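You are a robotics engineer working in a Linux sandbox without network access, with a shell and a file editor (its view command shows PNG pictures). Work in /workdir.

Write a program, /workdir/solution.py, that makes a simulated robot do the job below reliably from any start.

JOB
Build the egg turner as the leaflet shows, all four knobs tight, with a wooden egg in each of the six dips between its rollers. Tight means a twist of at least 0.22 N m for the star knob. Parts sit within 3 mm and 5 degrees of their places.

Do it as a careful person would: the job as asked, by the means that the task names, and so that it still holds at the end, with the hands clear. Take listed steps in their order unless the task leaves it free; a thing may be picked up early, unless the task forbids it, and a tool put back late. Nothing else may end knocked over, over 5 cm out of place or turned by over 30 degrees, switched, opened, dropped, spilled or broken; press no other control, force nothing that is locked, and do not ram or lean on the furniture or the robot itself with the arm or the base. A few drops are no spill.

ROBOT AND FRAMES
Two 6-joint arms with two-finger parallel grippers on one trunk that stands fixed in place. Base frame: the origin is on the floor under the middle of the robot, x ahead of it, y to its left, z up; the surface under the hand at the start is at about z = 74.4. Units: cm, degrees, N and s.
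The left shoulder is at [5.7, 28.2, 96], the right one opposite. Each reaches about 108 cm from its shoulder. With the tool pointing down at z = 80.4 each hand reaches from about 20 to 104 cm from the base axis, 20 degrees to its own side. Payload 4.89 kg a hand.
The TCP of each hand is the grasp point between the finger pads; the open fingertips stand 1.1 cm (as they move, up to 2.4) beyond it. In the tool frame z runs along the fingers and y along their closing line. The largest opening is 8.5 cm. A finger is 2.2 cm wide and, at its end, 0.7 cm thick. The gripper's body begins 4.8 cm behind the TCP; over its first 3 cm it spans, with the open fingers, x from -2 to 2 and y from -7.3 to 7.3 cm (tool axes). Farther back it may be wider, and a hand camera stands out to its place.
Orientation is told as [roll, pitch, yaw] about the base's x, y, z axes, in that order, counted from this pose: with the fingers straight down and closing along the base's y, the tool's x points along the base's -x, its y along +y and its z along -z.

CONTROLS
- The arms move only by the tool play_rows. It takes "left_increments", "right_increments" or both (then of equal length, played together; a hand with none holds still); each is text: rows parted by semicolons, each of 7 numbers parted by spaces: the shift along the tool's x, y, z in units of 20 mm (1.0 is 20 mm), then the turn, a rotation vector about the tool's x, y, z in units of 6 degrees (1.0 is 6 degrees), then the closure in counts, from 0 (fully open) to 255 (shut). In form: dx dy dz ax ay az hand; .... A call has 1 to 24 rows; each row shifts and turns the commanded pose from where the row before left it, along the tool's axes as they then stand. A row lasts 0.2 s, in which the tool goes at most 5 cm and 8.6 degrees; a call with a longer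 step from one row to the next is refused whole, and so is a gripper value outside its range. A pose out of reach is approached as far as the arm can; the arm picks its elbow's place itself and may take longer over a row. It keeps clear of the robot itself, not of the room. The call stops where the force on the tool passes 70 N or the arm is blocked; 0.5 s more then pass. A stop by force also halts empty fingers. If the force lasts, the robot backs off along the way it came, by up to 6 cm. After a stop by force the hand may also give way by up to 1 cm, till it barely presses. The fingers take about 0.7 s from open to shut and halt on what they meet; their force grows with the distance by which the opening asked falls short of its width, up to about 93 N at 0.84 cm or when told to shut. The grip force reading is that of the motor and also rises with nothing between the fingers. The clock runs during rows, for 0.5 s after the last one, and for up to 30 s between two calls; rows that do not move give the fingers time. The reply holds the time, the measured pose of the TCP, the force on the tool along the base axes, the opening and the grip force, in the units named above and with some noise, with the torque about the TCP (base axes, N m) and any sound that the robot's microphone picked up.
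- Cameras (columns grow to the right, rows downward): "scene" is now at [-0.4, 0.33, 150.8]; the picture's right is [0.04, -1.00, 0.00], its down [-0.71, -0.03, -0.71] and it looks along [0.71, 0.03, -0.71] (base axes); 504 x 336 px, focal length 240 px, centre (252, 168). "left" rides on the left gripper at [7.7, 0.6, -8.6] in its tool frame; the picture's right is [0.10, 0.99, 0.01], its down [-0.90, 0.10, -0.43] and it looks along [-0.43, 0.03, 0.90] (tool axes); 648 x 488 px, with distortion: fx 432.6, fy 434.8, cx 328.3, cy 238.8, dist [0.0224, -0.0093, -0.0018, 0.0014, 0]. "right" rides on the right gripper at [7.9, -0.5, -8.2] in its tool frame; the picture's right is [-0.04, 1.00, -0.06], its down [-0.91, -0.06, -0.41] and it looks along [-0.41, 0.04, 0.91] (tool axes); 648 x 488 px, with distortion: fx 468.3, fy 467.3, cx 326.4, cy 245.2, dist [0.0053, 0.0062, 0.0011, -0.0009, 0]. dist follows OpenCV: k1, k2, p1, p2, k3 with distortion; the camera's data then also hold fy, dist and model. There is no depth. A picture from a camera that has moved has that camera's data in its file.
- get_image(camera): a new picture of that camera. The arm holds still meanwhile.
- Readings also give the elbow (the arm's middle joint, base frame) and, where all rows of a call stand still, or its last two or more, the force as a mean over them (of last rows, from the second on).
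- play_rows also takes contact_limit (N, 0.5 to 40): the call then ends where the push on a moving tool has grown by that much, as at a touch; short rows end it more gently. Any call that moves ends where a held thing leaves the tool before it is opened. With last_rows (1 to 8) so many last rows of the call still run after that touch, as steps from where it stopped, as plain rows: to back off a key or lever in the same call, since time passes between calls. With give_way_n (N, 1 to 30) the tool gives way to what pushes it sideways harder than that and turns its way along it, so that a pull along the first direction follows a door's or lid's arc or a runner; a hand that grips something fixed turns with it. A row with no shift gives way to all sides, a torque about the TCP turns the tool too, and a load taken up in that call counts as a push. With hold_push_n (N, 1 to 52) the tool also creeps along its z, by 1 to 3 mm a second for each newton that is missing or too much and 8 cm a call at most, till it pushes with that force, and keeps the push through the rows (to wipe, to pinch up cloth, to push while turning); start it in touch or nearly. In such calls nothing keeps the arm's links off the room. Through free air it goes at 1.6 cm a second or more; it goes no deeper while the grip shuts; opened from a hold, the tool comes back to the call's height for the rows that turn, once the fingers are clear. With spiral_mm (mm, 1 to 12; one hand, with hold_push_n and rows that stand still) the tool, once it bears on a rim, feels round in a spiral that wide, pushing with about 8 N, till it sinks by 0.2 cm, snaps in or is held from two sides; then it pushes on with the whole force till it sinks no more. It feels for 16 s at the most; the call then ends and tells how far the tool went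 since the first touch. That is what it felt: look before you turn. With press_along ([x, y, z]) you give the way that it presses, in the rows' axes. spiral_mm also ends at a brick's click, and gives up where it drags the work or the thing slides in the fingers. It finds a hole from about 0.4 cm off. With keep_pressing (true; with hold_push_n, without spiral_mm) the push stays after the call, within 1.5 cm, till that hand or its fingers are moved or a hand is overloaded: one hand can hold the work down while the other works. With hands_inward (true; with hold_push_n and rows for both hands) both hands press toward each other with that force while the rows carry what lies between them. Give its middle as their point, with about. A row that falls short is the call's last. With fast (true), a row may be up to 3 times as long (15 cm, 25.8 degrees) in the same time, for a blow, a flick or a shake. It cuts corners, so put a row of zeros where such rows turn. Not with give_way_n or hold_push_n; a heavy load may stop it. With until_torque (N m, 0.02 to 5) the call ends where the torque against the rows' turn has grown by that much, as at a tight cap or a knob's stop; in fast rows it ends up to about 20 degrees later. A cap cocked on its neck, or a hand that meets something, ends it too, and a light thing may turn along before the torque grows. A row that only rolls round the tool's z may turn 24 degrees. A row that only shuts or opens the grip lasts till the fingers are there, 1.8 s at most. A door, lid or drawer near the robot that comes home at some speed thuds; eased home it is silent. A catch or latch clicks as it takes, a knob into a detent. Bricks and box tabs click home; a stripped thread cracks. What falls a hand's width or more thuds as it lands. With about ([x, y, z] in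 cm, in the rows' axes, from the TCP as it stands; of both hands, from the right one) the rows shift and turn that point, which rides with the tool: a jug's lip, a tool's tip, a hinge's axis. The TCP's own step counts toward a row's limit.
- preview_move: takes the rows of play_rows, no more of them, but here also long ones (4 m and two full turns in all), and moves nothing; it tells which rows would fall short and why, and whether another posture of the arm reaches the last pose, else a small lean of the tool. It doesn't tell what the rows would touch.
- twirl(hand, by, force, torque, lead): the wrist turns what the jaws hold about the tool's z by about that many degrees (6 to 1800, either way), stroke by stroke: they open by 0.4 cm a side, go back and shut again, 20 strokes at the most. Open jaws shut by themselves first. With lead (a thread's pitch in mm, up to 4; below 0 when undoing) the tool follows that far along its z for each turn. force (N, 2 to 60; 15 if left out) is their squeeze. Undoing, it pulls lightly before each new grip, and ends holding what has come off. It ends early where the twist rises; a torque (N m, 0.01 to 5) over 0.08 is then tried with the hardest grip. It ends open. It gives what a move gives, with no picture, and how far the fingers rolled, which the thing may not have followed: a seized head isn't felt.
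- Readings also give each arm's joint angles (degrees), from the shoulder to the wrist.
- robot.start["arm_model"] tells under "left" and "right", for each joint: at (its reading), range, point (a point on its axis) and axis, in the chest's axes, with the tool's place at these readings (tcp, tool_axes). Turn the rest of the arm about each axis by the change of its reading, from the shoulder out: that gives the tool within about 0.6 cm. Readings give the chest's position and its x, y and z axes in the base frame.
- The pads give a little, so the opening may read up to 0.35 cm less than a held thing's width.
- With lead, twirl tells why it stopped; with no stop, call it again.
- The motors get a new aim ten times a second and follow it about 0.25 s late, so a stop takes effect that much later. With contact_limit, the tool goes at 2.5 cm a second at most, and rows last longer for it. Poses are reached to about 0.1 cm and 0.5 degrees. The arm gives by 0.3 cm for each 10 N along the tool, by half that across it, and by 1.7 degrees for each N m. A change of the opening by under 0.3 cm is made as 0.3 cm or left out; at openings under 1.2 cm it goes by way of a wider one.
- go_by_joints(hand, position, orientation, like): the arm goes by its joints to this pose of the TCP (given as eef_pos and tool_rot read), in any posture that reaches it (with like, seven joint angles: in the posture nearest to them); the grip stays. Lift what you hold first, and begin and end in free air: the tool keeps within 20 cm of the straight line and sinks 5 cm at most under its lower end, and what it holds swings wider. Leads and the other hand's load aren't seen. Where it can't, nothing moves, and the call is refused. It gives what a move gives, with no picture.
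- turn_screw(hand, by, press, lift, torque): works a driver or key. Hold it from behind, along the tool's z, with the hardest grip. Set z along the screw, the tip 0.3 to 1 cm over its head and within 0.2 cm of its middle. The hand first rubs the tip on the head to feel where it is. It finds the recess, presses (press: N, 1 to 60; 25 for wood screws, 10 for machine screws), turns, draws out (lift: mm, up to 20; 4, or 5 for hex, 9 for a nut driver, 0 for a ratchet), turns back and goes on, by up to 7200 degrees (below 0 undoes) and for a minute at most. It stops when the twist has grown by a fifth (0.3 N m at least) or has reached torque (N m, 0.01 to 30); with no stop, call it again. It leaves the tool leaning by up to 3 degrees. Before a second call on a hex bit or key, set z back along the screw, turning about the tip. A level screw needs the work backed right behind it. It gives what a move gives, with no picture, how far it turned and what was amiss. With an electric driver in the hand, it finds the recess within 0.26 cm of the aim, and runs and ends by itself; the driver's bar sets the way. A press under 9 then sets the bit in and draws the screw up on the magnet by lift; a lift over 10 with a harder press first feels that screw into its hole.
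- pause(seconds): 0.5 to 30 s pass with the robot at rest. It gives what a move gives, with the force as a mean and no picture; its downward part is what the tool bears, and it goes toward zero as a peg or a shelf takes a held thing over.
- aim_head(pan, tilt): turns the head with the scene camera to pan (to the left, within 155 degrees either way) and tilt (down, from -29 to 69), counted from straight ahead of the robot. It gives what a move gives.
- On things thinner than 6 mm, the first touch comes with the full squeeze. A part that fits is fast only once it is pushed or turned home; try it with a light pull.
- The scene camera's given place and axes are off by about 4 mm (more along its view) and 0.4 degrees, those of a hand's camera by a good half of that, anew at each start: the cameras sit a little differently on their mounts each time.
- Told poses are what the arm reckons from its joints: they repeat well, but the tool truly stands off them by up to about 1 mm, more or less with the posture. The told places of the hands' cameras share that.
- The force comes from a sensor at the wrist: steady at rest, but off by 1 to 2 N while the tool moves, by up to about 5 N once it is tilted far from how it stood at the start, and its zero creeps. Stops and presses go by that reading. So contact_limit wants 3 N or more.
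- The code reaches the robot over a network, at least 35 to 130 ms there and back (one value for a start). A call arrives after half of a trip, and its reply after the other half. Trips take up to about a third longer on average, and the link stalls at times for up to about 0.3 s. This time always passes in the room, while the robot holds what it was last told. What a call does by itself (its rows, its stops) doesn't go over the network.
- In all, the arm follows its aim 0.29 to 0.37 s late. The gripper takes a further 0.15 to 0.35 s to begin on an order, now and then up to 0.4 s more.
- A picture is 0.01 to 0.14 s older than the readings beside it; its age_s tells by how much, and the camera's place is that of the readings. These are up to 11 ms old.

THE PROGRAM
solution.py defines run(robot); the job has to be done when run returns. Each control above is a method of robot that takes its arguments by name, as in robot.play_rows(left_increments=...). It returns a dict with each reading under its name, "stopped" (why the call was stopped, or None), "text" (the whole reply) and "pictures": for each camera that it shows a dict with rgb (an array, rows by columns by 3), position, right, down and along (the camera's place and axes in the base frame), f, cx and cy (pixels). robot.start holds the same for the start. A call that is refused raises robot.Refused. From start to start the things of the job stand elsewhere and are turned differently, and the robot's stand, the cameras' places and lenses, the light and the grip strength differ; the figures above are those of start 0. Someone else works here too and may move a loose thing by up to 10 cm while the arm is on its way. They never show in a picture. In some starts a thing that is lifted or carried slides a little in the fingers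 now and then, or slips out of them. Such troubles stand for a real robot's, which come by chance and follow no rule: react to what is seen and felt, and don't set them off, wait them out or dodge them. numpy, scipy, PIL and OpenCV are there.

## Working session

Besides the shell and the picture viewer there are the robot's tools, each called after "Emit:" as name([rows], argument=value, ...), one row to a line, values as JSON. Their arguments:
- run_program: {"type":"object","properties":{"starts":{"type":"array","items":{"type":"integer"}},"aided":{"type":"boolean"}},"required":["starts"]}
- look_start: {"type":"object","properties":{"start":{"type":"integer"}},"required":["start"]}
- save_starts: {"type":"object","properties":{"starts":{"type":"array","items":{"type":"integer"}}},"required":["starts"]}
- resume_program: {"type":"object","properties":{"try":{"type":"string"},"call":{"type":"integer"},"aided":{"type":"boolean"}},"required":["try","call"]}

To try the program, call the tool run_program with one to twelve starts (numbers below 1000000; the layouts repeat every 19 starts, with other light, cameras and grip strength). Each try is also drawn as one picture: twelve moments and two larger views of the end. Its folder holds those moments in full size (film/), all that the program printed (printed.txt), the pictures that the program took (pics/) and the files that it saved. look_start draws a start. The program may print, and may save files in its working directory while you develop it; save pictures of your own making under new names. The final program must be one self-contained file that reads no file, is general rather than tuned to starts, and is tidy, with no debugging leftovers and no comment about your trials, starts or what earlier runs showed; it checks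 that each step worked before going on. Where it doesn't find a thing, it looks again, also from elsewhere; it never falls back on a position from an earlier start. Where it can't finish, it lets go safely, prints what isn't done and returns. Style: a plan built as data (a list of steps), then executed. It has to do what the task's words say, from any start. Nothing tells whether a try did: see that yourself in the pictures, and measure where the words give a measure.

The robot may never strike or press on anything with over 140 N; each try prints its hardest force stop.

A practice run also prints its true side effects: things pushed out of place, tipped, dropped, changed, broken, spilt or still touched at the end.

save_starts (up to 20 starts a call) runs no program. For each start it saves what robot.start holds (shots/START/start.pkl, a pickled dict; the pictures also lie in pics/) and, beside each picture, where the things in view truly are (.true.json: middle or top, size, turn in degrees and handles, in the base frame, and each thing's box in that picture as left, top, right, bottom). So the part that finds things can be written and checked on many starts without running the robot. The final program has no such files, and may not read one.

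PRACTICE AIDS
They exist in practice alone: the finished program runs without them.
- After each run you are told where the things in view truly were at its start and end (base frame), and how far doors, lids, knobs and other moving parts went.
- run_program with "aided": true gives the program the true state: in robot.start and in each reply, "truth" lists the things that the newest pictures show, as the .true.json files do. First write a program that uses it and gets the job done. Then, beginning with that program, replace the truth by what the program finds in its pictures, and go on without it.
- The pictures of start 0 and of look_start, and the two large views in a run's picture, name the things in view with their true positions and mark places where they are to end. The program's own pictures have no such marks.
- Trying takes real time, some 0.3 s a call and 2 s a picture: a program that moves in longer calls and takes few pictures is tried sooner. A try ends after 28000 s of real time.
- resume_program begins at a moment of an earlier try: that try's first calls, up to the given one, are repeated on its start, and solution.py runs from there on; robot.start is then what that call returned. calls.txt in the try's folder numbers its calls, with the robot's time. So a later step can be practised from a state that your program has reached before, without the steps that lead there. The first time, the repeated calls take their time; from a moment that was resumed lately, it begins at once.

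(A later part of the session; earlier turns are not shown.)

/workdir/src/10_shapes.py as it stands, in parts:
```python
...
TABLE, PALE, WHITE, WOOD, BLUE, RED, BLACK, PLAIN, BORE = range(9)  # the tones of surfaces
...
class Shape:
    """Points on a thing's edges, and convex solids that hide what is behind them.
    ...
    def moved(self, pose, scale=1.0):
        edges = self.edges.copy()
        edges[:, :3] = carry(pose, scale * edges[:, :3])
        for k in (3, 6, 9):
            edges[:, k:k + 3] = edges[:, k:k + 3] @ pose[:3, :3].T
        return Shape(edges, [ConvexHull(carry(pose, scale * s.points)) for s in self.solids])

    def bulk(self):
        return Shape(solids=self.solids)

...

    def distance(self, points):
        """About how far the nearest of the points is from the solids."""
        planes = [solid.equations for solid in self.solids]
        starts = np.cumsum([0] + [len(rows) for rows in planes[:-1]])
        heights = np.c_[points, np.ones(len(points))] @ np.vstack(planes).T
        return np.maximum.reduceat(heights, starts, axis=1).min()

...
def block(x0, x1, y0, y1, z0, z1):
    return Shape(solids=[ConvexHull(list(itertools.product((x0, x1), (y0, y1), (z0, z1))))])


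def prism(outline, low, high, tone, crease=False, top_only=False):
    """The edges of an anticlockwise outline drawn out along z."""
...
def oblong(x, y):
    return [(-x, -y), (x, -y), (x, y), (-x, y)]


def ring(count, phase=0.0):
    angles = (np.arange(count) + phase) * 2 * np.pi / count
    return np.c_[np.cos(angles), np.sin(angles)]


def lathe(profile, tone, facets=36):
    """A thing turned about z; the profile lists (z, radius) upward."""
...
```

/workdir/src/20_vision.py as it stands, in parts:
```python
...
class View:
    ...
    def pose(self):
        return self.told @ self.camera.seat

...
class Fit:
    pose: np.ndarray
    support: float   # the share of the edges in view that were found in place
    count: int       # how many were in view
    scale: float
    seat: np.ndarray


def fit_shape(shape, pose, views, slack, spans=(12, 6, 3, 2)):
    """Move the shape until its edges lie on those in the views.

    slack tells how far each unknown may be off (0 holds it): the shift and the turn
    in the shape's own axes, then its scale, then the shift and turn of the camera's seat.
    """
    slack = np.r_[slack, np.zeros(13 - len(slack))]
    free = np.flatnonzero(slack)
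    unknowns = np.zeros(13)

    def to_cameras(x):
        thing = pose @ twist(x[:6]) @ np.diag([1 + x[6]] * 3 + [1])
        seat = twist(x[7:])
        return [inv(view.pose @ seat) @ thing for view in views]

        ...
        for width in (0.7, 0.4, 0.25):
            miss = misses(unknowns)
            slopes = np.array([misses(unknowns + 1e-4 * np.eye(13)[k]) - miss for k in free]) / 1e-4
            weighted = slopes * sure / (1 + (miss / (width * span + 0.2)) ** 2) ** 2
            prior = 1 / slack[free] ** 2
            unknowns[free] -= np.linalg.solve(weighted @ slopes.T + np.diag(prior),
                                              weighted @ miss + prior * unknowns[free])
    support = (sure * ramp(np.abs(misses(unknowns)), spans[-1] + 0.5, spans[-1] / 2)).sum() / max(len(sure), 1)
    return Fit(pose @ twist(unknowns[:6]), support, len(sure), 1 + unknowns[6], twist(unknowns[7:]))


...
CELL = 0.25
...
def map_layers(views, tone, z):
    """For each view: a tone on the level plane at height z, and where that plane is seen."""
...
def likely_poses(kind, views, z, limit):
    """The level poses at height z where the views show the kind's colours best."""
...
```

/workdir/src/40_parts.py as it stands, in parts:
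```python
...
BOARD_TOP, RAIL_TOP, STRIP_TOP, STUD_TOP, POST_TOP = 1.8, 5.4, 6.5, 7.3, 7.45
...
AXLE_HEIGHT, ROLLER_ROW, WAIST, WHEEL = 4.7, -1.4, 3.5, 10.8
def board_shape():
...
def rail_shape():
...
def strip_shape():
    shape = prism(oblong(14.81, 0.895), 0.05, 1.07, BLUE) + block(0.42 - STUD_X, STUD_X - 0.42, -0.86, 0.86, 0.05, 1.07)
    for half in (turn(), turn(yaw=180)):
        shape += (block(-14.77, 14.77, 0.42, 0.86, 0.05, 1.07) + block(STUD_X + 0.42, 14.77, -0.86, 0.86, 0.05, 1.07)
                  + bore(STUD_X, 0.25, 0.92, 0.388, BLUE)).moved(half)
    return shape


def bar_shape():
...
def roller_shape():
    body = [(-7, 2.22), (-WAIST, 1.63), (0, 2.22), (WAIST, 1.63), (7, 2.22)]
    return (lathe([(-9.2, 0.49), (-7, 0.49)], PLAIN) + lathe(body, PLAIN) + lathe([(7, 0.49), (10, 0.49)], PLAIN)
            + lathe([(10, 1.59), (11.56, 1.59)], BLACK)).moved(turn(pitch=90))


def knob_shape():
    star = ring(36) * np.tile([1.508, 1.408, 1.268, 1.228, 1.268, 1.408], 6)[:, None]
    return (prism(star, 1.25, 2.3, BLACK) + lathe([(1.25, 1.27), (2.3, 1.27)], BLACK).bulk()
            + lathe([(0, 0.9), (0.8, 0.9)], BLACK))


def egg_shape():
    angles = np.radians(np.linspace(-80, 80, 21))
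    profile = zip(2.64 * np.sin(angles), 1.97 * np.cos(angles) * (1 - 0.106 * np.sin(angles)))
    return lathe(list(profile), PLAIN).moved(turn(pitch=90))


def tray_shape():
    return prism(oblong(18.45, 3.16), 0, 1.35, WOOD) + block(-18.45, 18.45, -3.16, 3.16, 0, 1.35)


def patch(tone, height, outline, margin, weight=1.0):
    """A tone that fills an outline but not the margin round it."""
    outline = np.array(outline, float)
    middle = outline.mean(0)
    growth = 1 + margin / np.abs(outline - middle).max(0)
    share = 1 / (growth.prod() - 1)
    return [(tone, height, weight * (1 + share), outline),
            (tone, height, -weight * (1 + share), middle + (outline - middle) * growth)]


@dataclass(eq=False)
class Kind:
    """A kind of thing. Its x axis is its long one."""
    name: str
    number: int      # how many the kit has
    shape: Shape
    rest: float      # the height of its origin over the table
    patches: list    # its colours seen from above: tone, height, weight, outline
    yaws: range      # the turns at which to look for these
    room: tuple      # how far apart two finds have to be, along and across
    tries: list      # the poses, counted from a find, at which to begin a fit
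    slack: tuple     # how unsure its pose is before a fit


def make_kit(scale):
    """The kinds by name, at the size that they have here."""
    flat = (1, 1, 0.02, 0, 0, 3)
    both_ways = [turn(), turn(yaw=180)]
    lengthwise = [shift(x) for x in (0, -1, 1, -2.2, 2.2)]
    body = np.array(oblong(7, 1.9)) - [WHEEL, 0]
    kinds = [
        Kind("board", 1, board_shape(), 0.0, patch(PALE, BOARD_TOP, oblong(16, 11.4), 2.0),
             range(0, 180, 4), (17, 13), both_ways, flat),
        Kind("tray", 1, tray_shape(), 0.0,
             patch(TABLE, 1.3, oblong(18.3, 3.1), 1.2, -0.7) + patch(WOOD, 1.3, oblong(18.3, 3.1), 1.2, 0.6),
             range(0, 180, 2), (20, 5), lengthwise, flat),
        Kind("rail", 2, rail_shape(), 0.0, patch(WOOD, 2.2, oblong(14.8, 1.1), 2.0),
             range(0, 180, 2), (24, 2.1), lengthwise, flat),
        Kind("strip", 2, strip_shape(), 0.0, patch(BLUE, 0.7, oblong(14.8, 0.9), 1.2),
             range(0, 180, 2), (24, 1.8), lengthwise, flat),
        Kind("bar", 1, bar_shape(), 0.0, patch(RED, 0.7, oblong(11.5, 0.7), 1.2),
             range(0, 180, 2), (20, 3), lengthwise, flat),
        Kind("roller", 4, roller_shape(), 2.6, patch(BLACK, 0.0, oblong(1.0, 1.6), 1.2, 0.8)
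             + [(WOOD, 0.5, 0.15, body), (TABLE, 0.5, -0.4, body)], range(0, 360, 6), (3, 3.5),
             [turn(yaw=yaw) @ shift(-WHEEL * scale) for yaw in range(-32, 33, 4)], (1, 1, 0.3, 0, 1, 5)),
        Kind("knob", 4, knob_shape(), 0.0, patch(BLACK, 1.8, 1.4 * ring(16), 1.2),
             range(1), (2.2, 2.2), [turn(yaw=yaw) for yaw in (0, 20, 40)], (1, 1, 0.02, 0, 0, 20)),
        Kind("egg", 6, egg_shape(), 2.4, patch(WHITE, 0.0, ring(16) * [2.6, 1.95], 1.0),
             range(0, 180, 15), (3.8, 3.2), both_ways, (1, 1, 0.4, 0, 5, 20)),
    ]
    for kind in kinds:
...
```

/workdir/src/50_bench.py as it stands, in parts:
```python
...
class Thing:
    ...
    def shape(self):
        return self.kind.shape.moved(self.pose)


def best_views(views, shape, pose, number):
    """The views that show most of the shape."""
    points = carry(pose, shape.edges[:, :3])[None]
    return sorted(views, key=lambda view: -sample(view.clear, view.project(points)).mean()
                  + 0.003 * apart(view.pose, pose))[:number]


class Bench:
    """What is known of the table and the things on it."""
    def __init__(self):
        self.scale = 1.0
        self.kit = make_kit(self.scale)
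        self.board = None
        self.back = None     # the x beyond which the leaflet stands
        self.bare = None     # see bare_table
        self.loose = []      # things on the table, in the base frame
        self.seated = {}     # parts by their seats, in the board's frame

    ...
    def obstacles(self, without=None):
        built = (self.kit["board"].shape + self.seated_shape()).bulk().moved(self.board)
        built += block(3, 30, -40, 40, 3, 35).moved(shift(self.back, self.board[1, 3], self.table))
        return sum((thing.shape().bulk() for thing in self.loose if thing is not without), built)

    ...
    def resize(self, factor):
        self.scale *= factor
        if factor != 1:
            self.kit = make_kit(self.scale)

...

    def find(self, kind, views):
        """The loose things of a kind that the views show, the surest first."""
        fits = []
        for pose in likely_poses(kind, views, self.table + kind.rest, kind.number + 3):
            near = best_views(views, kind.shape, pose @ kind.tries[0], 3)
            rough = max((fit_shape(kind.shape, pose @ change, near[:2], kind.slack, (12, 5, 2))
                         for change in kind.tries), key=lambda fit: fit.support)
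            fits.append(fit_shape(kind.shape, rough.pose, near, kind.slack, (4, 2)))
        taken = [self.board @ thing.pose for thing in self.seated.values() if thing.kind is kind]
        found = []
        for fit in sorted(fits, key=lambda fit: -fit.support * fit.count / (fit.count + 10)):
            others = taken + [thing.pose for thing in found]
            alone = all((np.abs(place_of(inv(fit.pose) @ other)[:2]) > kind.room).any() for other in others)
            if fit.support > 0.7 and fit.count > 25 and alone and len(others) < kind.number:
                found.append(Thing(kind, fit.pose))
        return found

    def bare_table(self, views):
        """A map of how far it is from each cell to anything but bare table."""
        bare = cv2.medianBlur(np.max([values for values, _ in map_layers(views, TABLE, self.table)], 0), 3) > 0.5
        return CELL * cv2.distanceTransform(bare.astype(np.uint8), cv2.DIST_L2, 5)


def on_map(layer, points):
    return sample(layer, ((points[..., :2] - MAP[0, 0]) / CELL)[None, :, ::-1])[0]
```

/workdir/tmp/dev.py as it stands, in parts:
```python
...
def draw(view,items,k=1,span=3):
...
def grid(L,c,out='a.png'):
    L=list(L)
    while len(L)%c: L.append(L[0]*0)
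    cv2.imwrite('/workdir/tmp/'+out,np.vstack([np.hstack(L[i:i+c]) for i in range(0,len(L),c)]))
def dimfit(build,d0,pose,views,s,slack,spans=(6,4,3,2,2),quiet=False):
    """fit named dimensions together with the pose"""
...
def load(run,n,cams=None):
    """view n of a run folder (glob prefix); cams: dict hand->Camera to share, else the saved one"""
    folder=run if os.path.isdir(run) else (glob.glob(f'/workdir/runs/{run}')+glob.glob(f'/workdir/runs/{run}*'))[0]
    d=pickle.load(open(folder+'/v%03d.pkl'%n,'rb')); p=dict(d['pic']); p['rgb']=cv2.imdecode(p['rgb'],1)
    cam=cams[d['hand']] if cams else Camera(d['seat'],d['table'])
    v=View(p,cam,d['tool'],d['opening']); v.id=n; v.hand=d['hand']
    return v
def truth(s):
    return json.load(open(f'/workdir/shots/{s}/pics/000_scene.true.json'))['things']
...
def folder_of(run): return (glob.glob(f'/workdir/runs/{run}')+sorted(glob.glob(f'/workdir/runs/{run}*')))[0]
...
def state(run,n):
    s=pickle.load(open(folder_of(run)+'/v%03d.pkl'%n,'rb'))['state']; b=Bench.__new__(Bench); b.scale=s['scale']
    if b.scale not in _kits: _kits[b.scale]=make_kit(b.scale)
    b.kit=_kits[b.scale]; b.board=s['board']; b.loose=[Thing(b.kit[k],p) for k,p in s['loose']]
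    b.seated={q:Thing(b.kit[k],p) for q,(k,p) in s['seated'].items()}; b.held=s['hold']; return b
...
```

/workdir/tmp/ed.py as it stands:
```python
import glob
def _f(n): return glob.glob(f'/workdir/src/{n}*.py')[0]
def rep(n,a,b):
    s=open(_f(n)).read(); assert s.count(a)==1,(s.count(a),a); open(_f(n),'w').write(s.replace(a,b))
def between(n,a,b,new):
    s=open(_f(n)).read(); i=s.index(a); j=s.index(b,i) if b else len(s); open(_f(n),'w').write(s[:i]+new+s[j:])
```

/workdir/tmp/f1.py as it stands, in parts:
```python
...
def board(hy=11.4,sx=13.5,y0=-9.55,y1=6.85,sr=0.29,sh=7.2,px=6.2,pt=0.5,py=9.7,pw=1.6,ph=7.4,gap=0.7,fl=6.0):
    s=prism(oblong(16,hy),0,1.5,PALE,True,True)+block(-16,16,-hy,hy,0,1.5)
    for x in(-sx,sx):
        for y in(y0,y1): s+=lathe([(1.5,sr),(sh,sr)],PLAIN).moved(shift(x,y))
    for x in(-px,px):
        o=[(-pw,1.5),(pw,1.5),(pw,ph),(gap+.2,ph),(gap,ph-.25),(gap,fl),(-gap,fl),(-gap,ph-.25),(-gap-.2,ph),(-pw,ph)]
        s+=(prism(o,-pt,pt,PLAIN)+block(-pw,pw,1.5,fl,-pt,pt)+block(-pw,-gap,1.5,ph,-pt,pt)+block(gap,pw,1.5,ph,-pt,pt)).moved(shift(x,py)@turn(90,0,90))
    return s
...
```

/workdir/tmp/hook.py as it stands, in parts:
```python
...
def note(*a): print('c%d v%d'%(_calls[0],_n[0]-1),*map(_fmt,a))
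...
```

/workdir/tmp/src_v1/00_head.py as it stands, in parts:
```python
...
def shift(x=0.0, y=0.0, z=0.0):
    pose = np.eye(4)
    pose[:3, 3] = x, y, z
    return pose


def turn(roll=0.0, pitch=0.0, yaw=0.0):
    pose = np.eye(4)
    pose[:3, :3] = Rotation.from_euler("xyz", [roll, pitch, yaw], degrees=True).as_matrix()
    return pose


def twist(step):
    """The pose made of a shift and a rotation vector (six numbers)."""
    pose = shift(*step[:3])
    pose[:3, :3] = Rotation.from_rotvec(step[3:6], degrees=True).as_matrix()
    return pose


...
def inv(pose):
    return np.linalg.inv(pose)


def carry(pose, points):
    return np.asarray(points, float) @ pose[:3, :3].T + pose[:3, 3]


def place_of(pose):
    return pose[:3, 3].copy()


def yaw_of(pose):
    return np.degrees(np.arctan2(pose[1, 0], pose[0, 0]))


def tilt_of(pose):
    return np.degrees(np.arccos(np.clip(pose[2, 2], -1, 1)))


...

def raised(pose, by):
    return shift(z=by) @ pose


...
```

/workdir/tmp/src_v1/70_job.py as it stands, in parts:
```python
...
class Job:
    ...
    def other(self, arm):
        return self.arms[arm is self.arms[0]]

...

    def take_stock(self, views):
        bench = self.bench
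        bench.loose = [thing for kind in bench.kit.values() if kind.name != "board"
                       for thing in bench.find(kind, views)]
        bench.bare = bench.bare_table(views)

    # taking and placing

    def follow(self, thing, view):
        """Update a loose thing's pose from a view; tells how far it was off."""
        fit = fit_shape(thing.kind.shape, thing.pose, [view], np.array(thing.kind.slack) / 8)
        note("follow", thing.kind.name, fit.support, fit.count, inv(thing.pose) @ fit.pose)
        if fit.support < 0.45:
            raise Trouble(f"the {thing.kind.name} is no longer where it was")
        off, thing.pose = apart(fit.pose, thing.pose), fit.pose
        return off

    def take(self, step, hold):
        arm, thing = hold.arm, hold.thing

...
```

View /workdir/tmp/a.png

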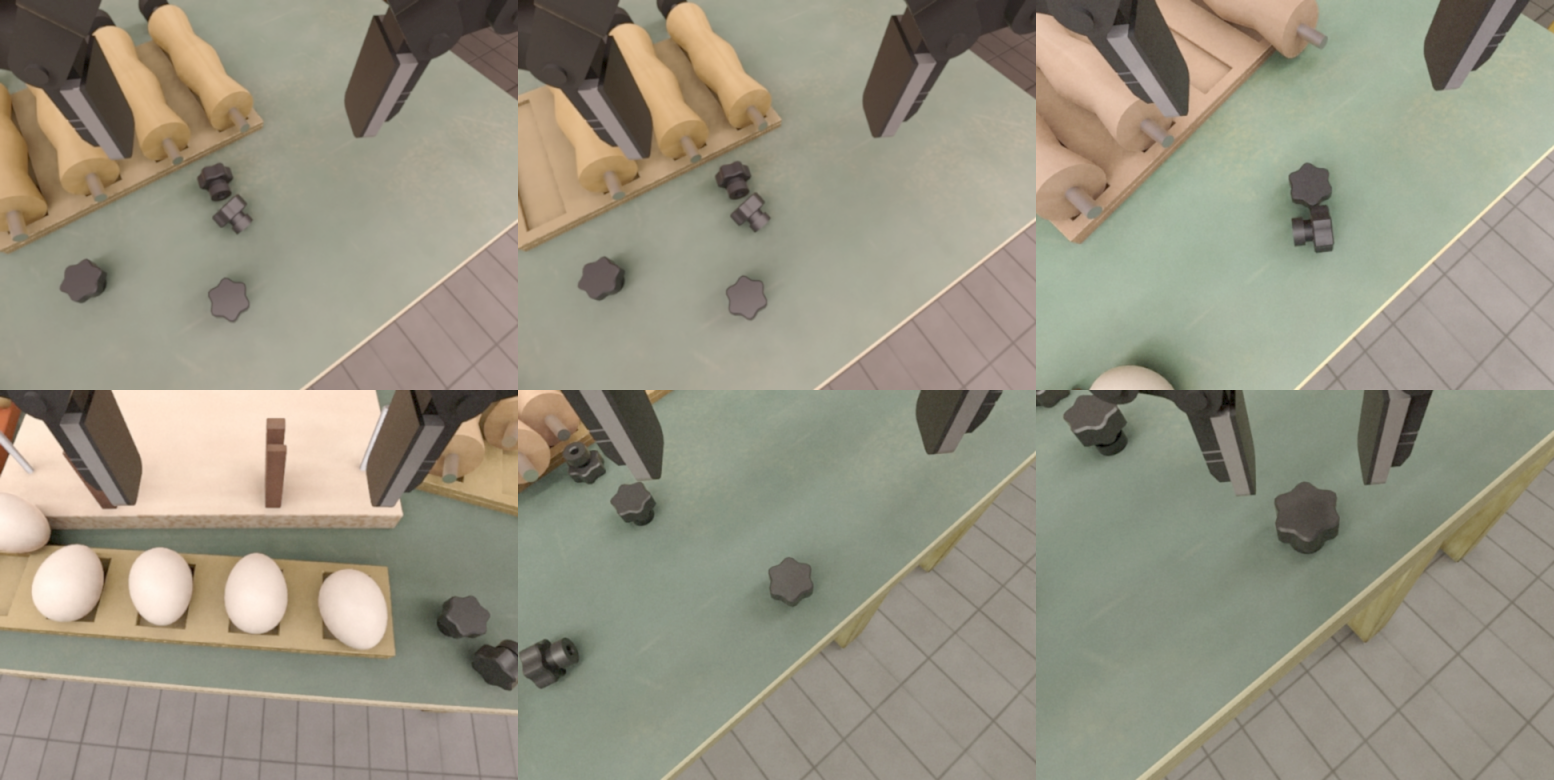

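```bash
cd /workdir && cat > tmp/t10.py <<'E'
exec(open('/workdir/tmp/dev.py').read())
def ray_to(v,px,z):
    p=(np.array([647,487])-px-v.centre)/v.focal; d=v.pose[:3,:3]@[*p,1]; return v.pose[:3,3]+d*(z-v.pose[2,3])/d[2]
v=load('022_start2',42); b=state('022_start2',42); s=b.scale
def build(r0,z0,r1,z1,z2):
    star = ring(36) * np.tile([1.508, 1.408, 1.268, 1.228, 1.268, 1.408], 6)[:, None]
    A=lathe([(0,.9),(.7,.9)],BLACK); A.edges[:,:2]*=r0/.9; B=lathe([(.7,.7),(1.25,.7)],BLACK); B.edges[:,:2]*=r1/.7
    S=prism(star,1.25,2.3,BLACK)+lathe([(1.25,1.27),(2.3,1.27)],BLACK).bulk()+A+B
    S.edges[:,2]=np.interp(S.edges[:,2],[0,.7,1.25,2.3],[0,z0,z1,z2]); return S
d=dict(r0=.9,z0=.7,r1=.7,z1=1.25,z2=2.3); sh=build(**d).moved(np.eye(4),s)
c=ray_to(v,np.array([1313-1036,230])/.8,b.table+1.4)
fits=[fit_shape(sh,shift(*c)@turn(yaw=a)@turn(pitch=90)@turn(yaw=r)@shift(z=-1.2),[v],(.3,.3,.3,5,5,10),(10,5,3,2)) for a in range(0,360,20) for r in (0,30)]
f=max(fits,key=lambda f:f.support); note(f.support,f.pose,b.table,s)
sh,P=dimfit(build,d,f.pose,[v],s,(1,)*6,(3,2,2))
im=draw(v,[(sh,P)],4)[950:1350,1200:1600]
V=[load('021_start4',n) for n in (55,56,57,58)]; b=state('021_start4',57); s=b.scale
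def rack(a,c,h):
    S=prism(oblong(12.5,8),0,1,WOOD)+block(-12.4,12.4,-7.9,7.9,0,.8); S.edges[:,:3]*=[a/12.5,c/8,h]; return S
c=ray_to(V[2],np.array([1270-1036,580-390])/.8,b.table+1); c[2]=b.table
sh,P=dimfit(rack,dict(a=12.5,c=8,h=1),shift(*c)@turn(yaw=99),V,s,(1,1,0,0,0,1),(16,10,6,3,2))
for t in state('021_start4',20).loose:
    if t.kind.name=='roller': note(inv(P)@t.pose)
grid([im,cv2.resize(draw(V[2],[(sh,P)],1)[100:360,170:430],(400,400))],2)
E
python3 tmp/t10.py
```

```text
c0 v-1 0.83 <70.93 -30.65 75.70 | 96.20 57.14 -23.16> 74.03 1.05
{'r0': 0.832, 'z0': 0.606, 'r1': 0.651, 'z1': 1.174, 'z2': 2.117} [ 70.443 -30.412  77.701] -25.52 med 0.1
{'a': 12.209, 'c': 8.16, 'h': 1.135} [ 90.251 -23.85   73.703] 99.15 med 0.09
c0 v-1 <9.98 -0.04 2.94 | 0.01 0.39 -90.15>
c0 v-1 <3.27 -0.06 2.89 | -0.00 0.28 -90.09>
c0 v-1 <-3.37 0.08 3.00 | -0.00 0.34 -90.09>
c0 v-1 <-10.03 0.07 2.97 | 0.01 0.41 -90.09>
```

View /workdir/tmp/a.png

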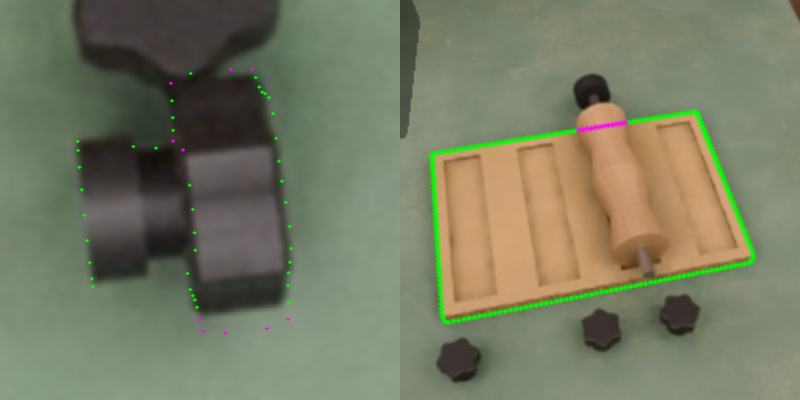

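```bash
cd /workdir && python3 - <<'E'
exec(open('tmp/ed.py').read())
rep(40,"            + lathe([(0, 0.9), (0.8, 0.9)], BLACK))","            + lathe([(0, 0.9), (0.7, 0.9)], BLACK) + lathe([(0.7, 0.7), (1.25, 0.7)], BLACK).bulk())")
between(40,"def tray_shape():","def patch(",'''def slab_shape(x, y, height):
    return prism(oblong(x, y), 0, height, WOOD) + block(-x, x, -y, y, 0, height)


''')
between(40,"@dataclass(eq=False)\nclass Kind",None,'''@dataclass(eq=False)
class Kind:
    """A kind of thing. Its x axis is its long one."""
    name: str
    number: int      # how many the kit has
    shape: Shape
    rest: float      # the height of its origin over the table
    patches: list    # its colours seen from above: tone, height, weight, outline
    yaws: range      # the turns at which to look for these
    room: tuple      # how far apart two finds have to be, along and across
    tries: list      # the poses, counted from a find, at which to begin a fit
    slack: tuple     # how unsure its pose is before a fit
    falls: list = ()  # the poses, counted from its usual one, in which a fall may leave it

    @property
    def rolls(self):
        return self.rest > 0


def make_kit(scale):
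    """The kinds by name, at the size that they have here."""
    flat = (1, 1, 0.02, 0, 0, 3)
    both_ways = [turn(), turn(yaw=180)]
    lengthwise = [shift(x) for x in (0, -1, 1, -2.2, 2.2)]
    body = np.array(oblong(7, 1.9)) - [WHEEL, 0]

    def slab(x, y, height):
        return patch(TABLE, height, oblong(x, y), 1.2, -0.7) + patch(WOOD, height, oblong(x, y), 1.2, 0.6)

    def sides(y, z, roll):
        return [shift(0, side * y, z) @ turn(roll=side * roll) for side in (-1, 1)]

    kinds = [
        Kind("board", 1, board_shape(), 0.0, patch(PALE, BOARD_TOP, oblong(16, 11.4), 2.0),
             range(0, 180, 4), (17, 13), both_ways, flat),
        Kind("roller", 4, roller_shape(), 2.6, patch(BLACK, 0.0, oblong(1.0, 1.6), 1.2, 0.8)
             + [(WOOD, 0.5, 0.15, body), (TABLE, 0.5, -0.4, body)], range(0, 360, 6), (3, 3.5),
             [turn(yaw=yaw) @ shift(-WHEEL) for yaw in sorted(range(-32, 33, 4), key=abs)], (1, 1, 0.3, 0, 1, 5)),
        Kind("egg", 6, egg_shape(), 2.4, patch(WHITE, 0.0, ring(16) * [2.6, 1.95], 1.0),
             range(0, 180, 15), (3.4, 3.0), both_ways, (1, 1, 0.4, 0, 5, 20)),
        Kind("rail", 2, rail_shape(), 0.0, patch(WOOD, 2.2, oblong(14.8, 1.1), 2.0),
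             range(0, 180, 2), (24, 2.1), lengthwise, flat, sides(1.8, 0.9, 90) + [shift(z=3.6) @ turn(roll=180)]),
        Kind("bar", 1, bar_shape(), 0.0, patch(RED, 0.7, oblong(11.5, 0.7), 1.2),
             range(0, 180, 2), (20, 3), lengthwise, flat, sides(0.45, 1.28, 100)),
        Kind("strip", 2, strip_shape(), 0.0, patch(BLUE, 0.7, oblong(14.8, 0.9), 1.2),
             range(0, 180, 2), (24, 1.4), lengthwise, flat, sides(0.55, 0.9, 90)[:1]),
        Kind("knob", 4, knob_shape(), 0.0, patch(BLACK, 1.8, 1.4 * ring(16), 1.2),
             range(1), (1.7, 1.7), [turn(yaw=yaw) for yaw in (0, 20, 40)], (1, 1, 0.02, 0, 0, 20),
             [turn(yaw=yaw) @ shift(-1.4, 0, 1.32) @ turn(pitch=90) @ turn(yaw=30) for yaw in range(0, 360, 60)]
             + [shift(z=2.3) @ turn(roll=180)]),
        Kind("tray", 1, slab_shape(18.45, 3.16, 1.35), 0.0, slab(18.3, 3.1, 1.3),
             range(0, 180, 2), (20, 5), lengthwise, flat),
        Kind("rack", 1, slab_shape(12.2, 8.16, 1.14), 0.0, slab(12.2, 8.2, 1.5),
             range(0, 180, 3), (14, 10), lengthwise, flat),
    ]
    for kind in kinds:
        kind.shape, kind.rest = kind.shape.moved(np.eye(4), scale), scale * kind.rest
        kind.patches = [(tone, scale * z, weight, scale * outline) for tone, z, weight, outline in kind.patches]
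        kind.tries, kind.falls = ([scaled(pose, scale) for pose in poses] for poses in (kind.tries, kind.falls))
    return {kind.name: kind for kind in kinds}
''')
rep('00',"def raised(pose, by):",'''def scaled(pose, scale):
    return shift(*((scale - 1) * place_of(pose))) @ pose


def raised(pose, by):''')
rep(10,"    def distance(self, points):",'''    def near(self, point, radius):
        """The solids within a distance of the point."""
        return Shape(solids=[s for s in self.solids if (s.equations @ [*point, 1]).max() < radius])

    def distance(self, points):''')
rep(50,'''        return self.kind.shape.moved(self.pose)
''','''        return self.kind.shape.moved(self.pose)

    def middle(self):
        corners = self.kind.shape.corners()
        return carry(self.pose, (corners.min(0) + corners.max(0)) / 2)

    def overlaps(self, other):
        """Whether two finds are of one and the same thing."""
        return (np.abs(carry(turn(yaw=-yaw_of(self.pose)), other.middle() - self.middle())[:2]) < self.kind.room).all()
''')
between(50,"    def find(self, kind, views):","    def bare_table",'''    def search(self, kind, views, known, heights, lies, slack):
        """Fits of a kind wherever the views show its colours, but for the things already known."""
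        around, size = self.obstacles(), np.abs(kind.shape.corners()).max()
        for height in heights:
            for pose in likely_poses(kind, views, self.table + kind.rest + height, kind.number + 4):
                guesses = [Thing(kind, pose @ change) for change in kind.tries]
                if on_map(self.inland, pose[None, :2, 3])[0] == 0 or any(guesses[0].overlaps(thing) for thing in known):
                    continue
                near = best_views(views, kind.shape, guesses[0].pose, 3)
                starts = [pose @ slant @ change @ lie for change in kind.tries for slant, lie in lies]
                rough = sorted((fit_shape(kind.shape, start, near[:2], slack, (12, 5, 2), start @ inv(lie))
                                for start, (_, lie) in zip(starts, itertools.cycle(lies))), key=lambda fit: -fit.support)
                for fit in rough[:3]:
                    hiding = around.near(place_of(fit.pose), size + 3).moved(inv(fit.pose))
                    yield fit_shape(kind.shape + hiding, fit.pose, near, slack, (4, 2), fit.axes)

    def find(self, kind, views):
        """Enter the loose things of a kind: first those that lie as usual, then any that have fallen."""
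        seated = [Thing(kind, self.board @ thing.pose) for thing in self.seated.values() if thing.kind is kind]
        level = [(turn(), lie) for lie in kind.falls]
        slanted = [(turn(pitch=pitch), lie) for pitch in (-7, 0, 7) for lie in [turn(), *kind.falls]]
        free = np.maximum(kind.slack, (1, 1, 1, 0 if kind.rolls else 5, 5, 5))
        scored, found = [], []
        for heights, lies, slack, doubt, enough in (((0,), [(turn(), turn())], kind.slack, 0.0, 0.88),
                                                    ((0,) * bool(level), level, kind.slack, 0.01, 0.88),
                                                    ((0, 2, 4), slanted, free, 0.07, 0.6)):
            scored += [(fit.support * fit.count / (fit.count + 3) - doubt, Thing(kind, fit.pose))
                       for fit in self.search(kind, views, seated + found, heights, lies, slack) if fit.count > 25]
            found = []
            for score, thing in sorted(scored, key=lambda pair: -pair[0]):
                if score > enough and not any(thing.overlaps(other) for other in seated + found):
                    found.append(thing)
                    thing.score = score
            if len(seated + found) >= kind.number:
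                break
        self.scored = scored
        self.loose += found[:kind.number - len(seated)]

''')
between(50,"    def bare_table","def on_map",'''    def take_stock(self, views):
        """Map the table and find the loose things on it."""
        bare = cv2.medianBlur(np.max([values for values, _ in map_layers(views, TABLE, self.table)], 0), 3) > 0.5
        self.bare = depth_inside(bare)
        _, labels, sizes, _ = cv2.connectedComponentsWithStats(np.uint8(self.bare > 1))
        cells = np.argwhere((labels > 0) & (sizes[labels, cv2.CC_STAT_AREA] > 100 / CELL ** 2))
        top = cv2.fillConvexPoly(np.zeros(bare.shape, np.uint8), cv2.convexHull(np.int32(cells[:, ::-1])), 1)
        self.inland = depth_inside(cv2.dilate(top, np.ones((9, 9))))
        self.loose = []
        for kind in self.kit.values():
            if kind.name != "board":
                self.find(kind, views)


def depth_inside(mask):
    return CELL * cv2.distanceTransform(np.uint8(mask), cv2.DIST_L2, 5)


''')
rep(50,"        self.bare = None     # see bare_table\n","        self.bare = None     # a map of the distance to anything but bare table\n        self.inland = None   # a map of the distance to the table's edge\n")
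rep(20,"def fit_shape(shape, pose, views, slack, spans=(12, 6, 3, 2)):","def fit_shape(shape, pose, views, slack, spans=(12, 6, 3, 2), axes=None):")
rep(20,'''    slack tells how far each unknown may be off (0 holds it): the shift and the turn
    in the shape's own axes, then its scale, then the shift and turn of the camera's seat.
    """
''','''    slack tells how far each unknown may be off (0 holds it): the shift and the turn in the
    given axes or else the shape's own, then its scale, then the shift and turn of the camera's seat.
    """
    axes = pose if axes is None else axes
    within = inv(axes) @ pose
''')
rep(20,"thing = pose @ twist(x[:6]) @ np.diag","thing = axes @ twist(x[:6]) @ within @ np.diag")
rep(20,"    return Fit(pose @ twist(unknowns[:6]), support,","    axes = axes @ twist(unknowns[:6])\n    return Fit(axes @ within, axes, support,")
rep(20,"    pose: np.ndarray\n    support","    pose: np.ndarray\n    axes: np.ndarray\n    support")
E
cat > tmp/t11.py <<'E'
exec(open('/workdir/tmp/dev.py').read())
import time
cv2.setNumThreads(1)
_find=Bench.find
def find(self,kind,views):
    t=time.time(); _find(self,kind,views); L=[x for x in self.loose if x.kind is kind]
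    def d(x):
        alt=[s for s,o in self.scored if o.overlaps(x) and (abs(o.pose[:3,0]@x.pose[:3,0]-1)>.3 if kind.rolls else o.pose[:3,2]@x.pose[:3,2]<.7)]
        odd=abs(x.pose[2,3]-self.table-kind.rest)>.4 or tilt_of(x.pose)>(8 if kind.rolls else .5)
        return '%.2f'%x.score+('/%.2f'%max(alt) if alt and max(alt)>x.score-.15 and kind.name!='egg' else '')+('(%.0f,%.0f z%.1f t%.0f)'%(*x.middle()[:2],x.middle()[2]-self.table,tilt_of(x.pose)) if odd or x.score<.75 else '')
    print('  ',kind.name,'%.0fs'%(time.time()-t),'' if len(L)==kind.number else 'MISSING',*map(d,L),flush=True)
Bench.find=find
for a in sys.argv[1:]:
    s,k=a.split(':'); run=f'022_start{s}'; n=sorted(int(re.findall(r'truth(\d+)',f)[0]) for f in glob.glob(folder_of(run)+'/truth*'))[int(k)]
    b=state(run,n); b.back=b.board[0,3]+11.4*b.scale; V=[load(run,n+i) for i in range(8)]; print(a)
    b.take_stock(V); pickle.dump([(t.kind.name,t.pose) for t in b.loose],open(f'/workdir/tmp/fall{s}_{k}.pkl','wb'))
    grid([draw(V[i],[(t.kind.shape,t.pose) for t in b.loose],1) for i in (1,6,7)],3,f'fall{s}_{k}.png')
E
export OMP_NUM_THREADS=1; (python3 tmp/t11.py 1:1 3:1 > tmp/o1 2>&1 &  python3 tmp/t11.py 5:1 7:1 > tmp/o2 2>&1; wait); cat tmp/o1 tmp/o2
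```

```text
1:1
   roller 4s  0.93 0.93 0.93 0.91(86,-8 z3.7 t0)
   egg 1s  0.97 0.97 0.96 0.95(72,9 z1.8 t17) 0.95 0.94
   rail 26s MISSING 0.83/0.69(86,54 z3.4 t11)
   bar 11s  0.72/0.69(86,19 z3.0 t12)
   strip 11s  0.95 0.85
   knob 15s  0.94 0.92 0.90(72,-17 z1.2 t90) 0.87/0.83
   tray 17s  0.79(67,7 z0.8 t13)
   rack 3s  0.92
3:1
   roller 18s MISSING 0.90 0.89 0.86(93,-25 z3.2 t3)
   egg 4s MISSING 0.98 0.97 0.97 0.97 0.88(70,19 z3.3 t3)
   rail 30s  0.91(91,48 z1.8 t95) 0.88(84,67 z1.0 t90)
   bar 2s  0.97
   strip 17s  0.85 0.74(84,41 z0.6 t0)
   knob 17s  0.94 0.94 0.87(64,-18 z1.4 t90) 0.77/0.67(100,-19 z3.1 t86)
   tray 4s  0.91
   rack 11s  0.82
5:1
   roller 21s MISSING 0.93 0.84 0.82(90,-26 z4.3 t0)
   egg 1s  0.98 0.97 0.97 0.97 0.97(75,-5 z2.0 t8) 0.95(75,0 z1.9 t10)
   rail 31s  0.83(87,34 z1.0 t90) 0.82/0.74(85,51 z0.9 t90)
   bar 4s  0.94/0.92(89,24 z1.0 t100)
   strip 16s  0.88 0.83
   knob 19s  0.86(69,-21 z1.3 t90) 0.83(76,-38 z1.3 t71) 0.83(72,-18 z1.3 t90) 0.82/0.77(104,-42 z2.5 t100)
   tray 4s  0.95
   rack 14s  0.85
7:1
   roller 21s MISSING 0.90 0.89 0.86
   egg 1s  0.97 0.97 0.97(66,9 z2.6 t12) 0.97(65,20 z2.5 t10) 0.93 0.92
   rail 26s  0.90(89,49 z0.9 t90) 0.76/0.70(78,46 z1.7 t180)
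   bar 10s  0.88/0.88(88,22 z1.8 t82)
   strip 16s  0.88 0.78/0.68
   knob 20s  0.87/0.86(62,-38 z0.6 t3) 0.85(67,-34 z1.3 t90) 0.82/0.81(64,-18 z1.1 t180) 0.79(60,-22 z1.2 t69)
   tray 16s  0.82(66,5 z1.2 t13)
   rack 11s  0.83
```

```bash
cd /workdir && python3 -c "
import cv2,numpy as np
cv2.imwrite('tmp/a.png',cv2.resize(np.vstack([cv2.imread(f'tmp/fall{s}_1.png')[100:] for s in (1,3,5,7)]),None,fx=.9,fy=.9,interpolation=cv2.INTER_AREA))"
```

```text
(no output)
```

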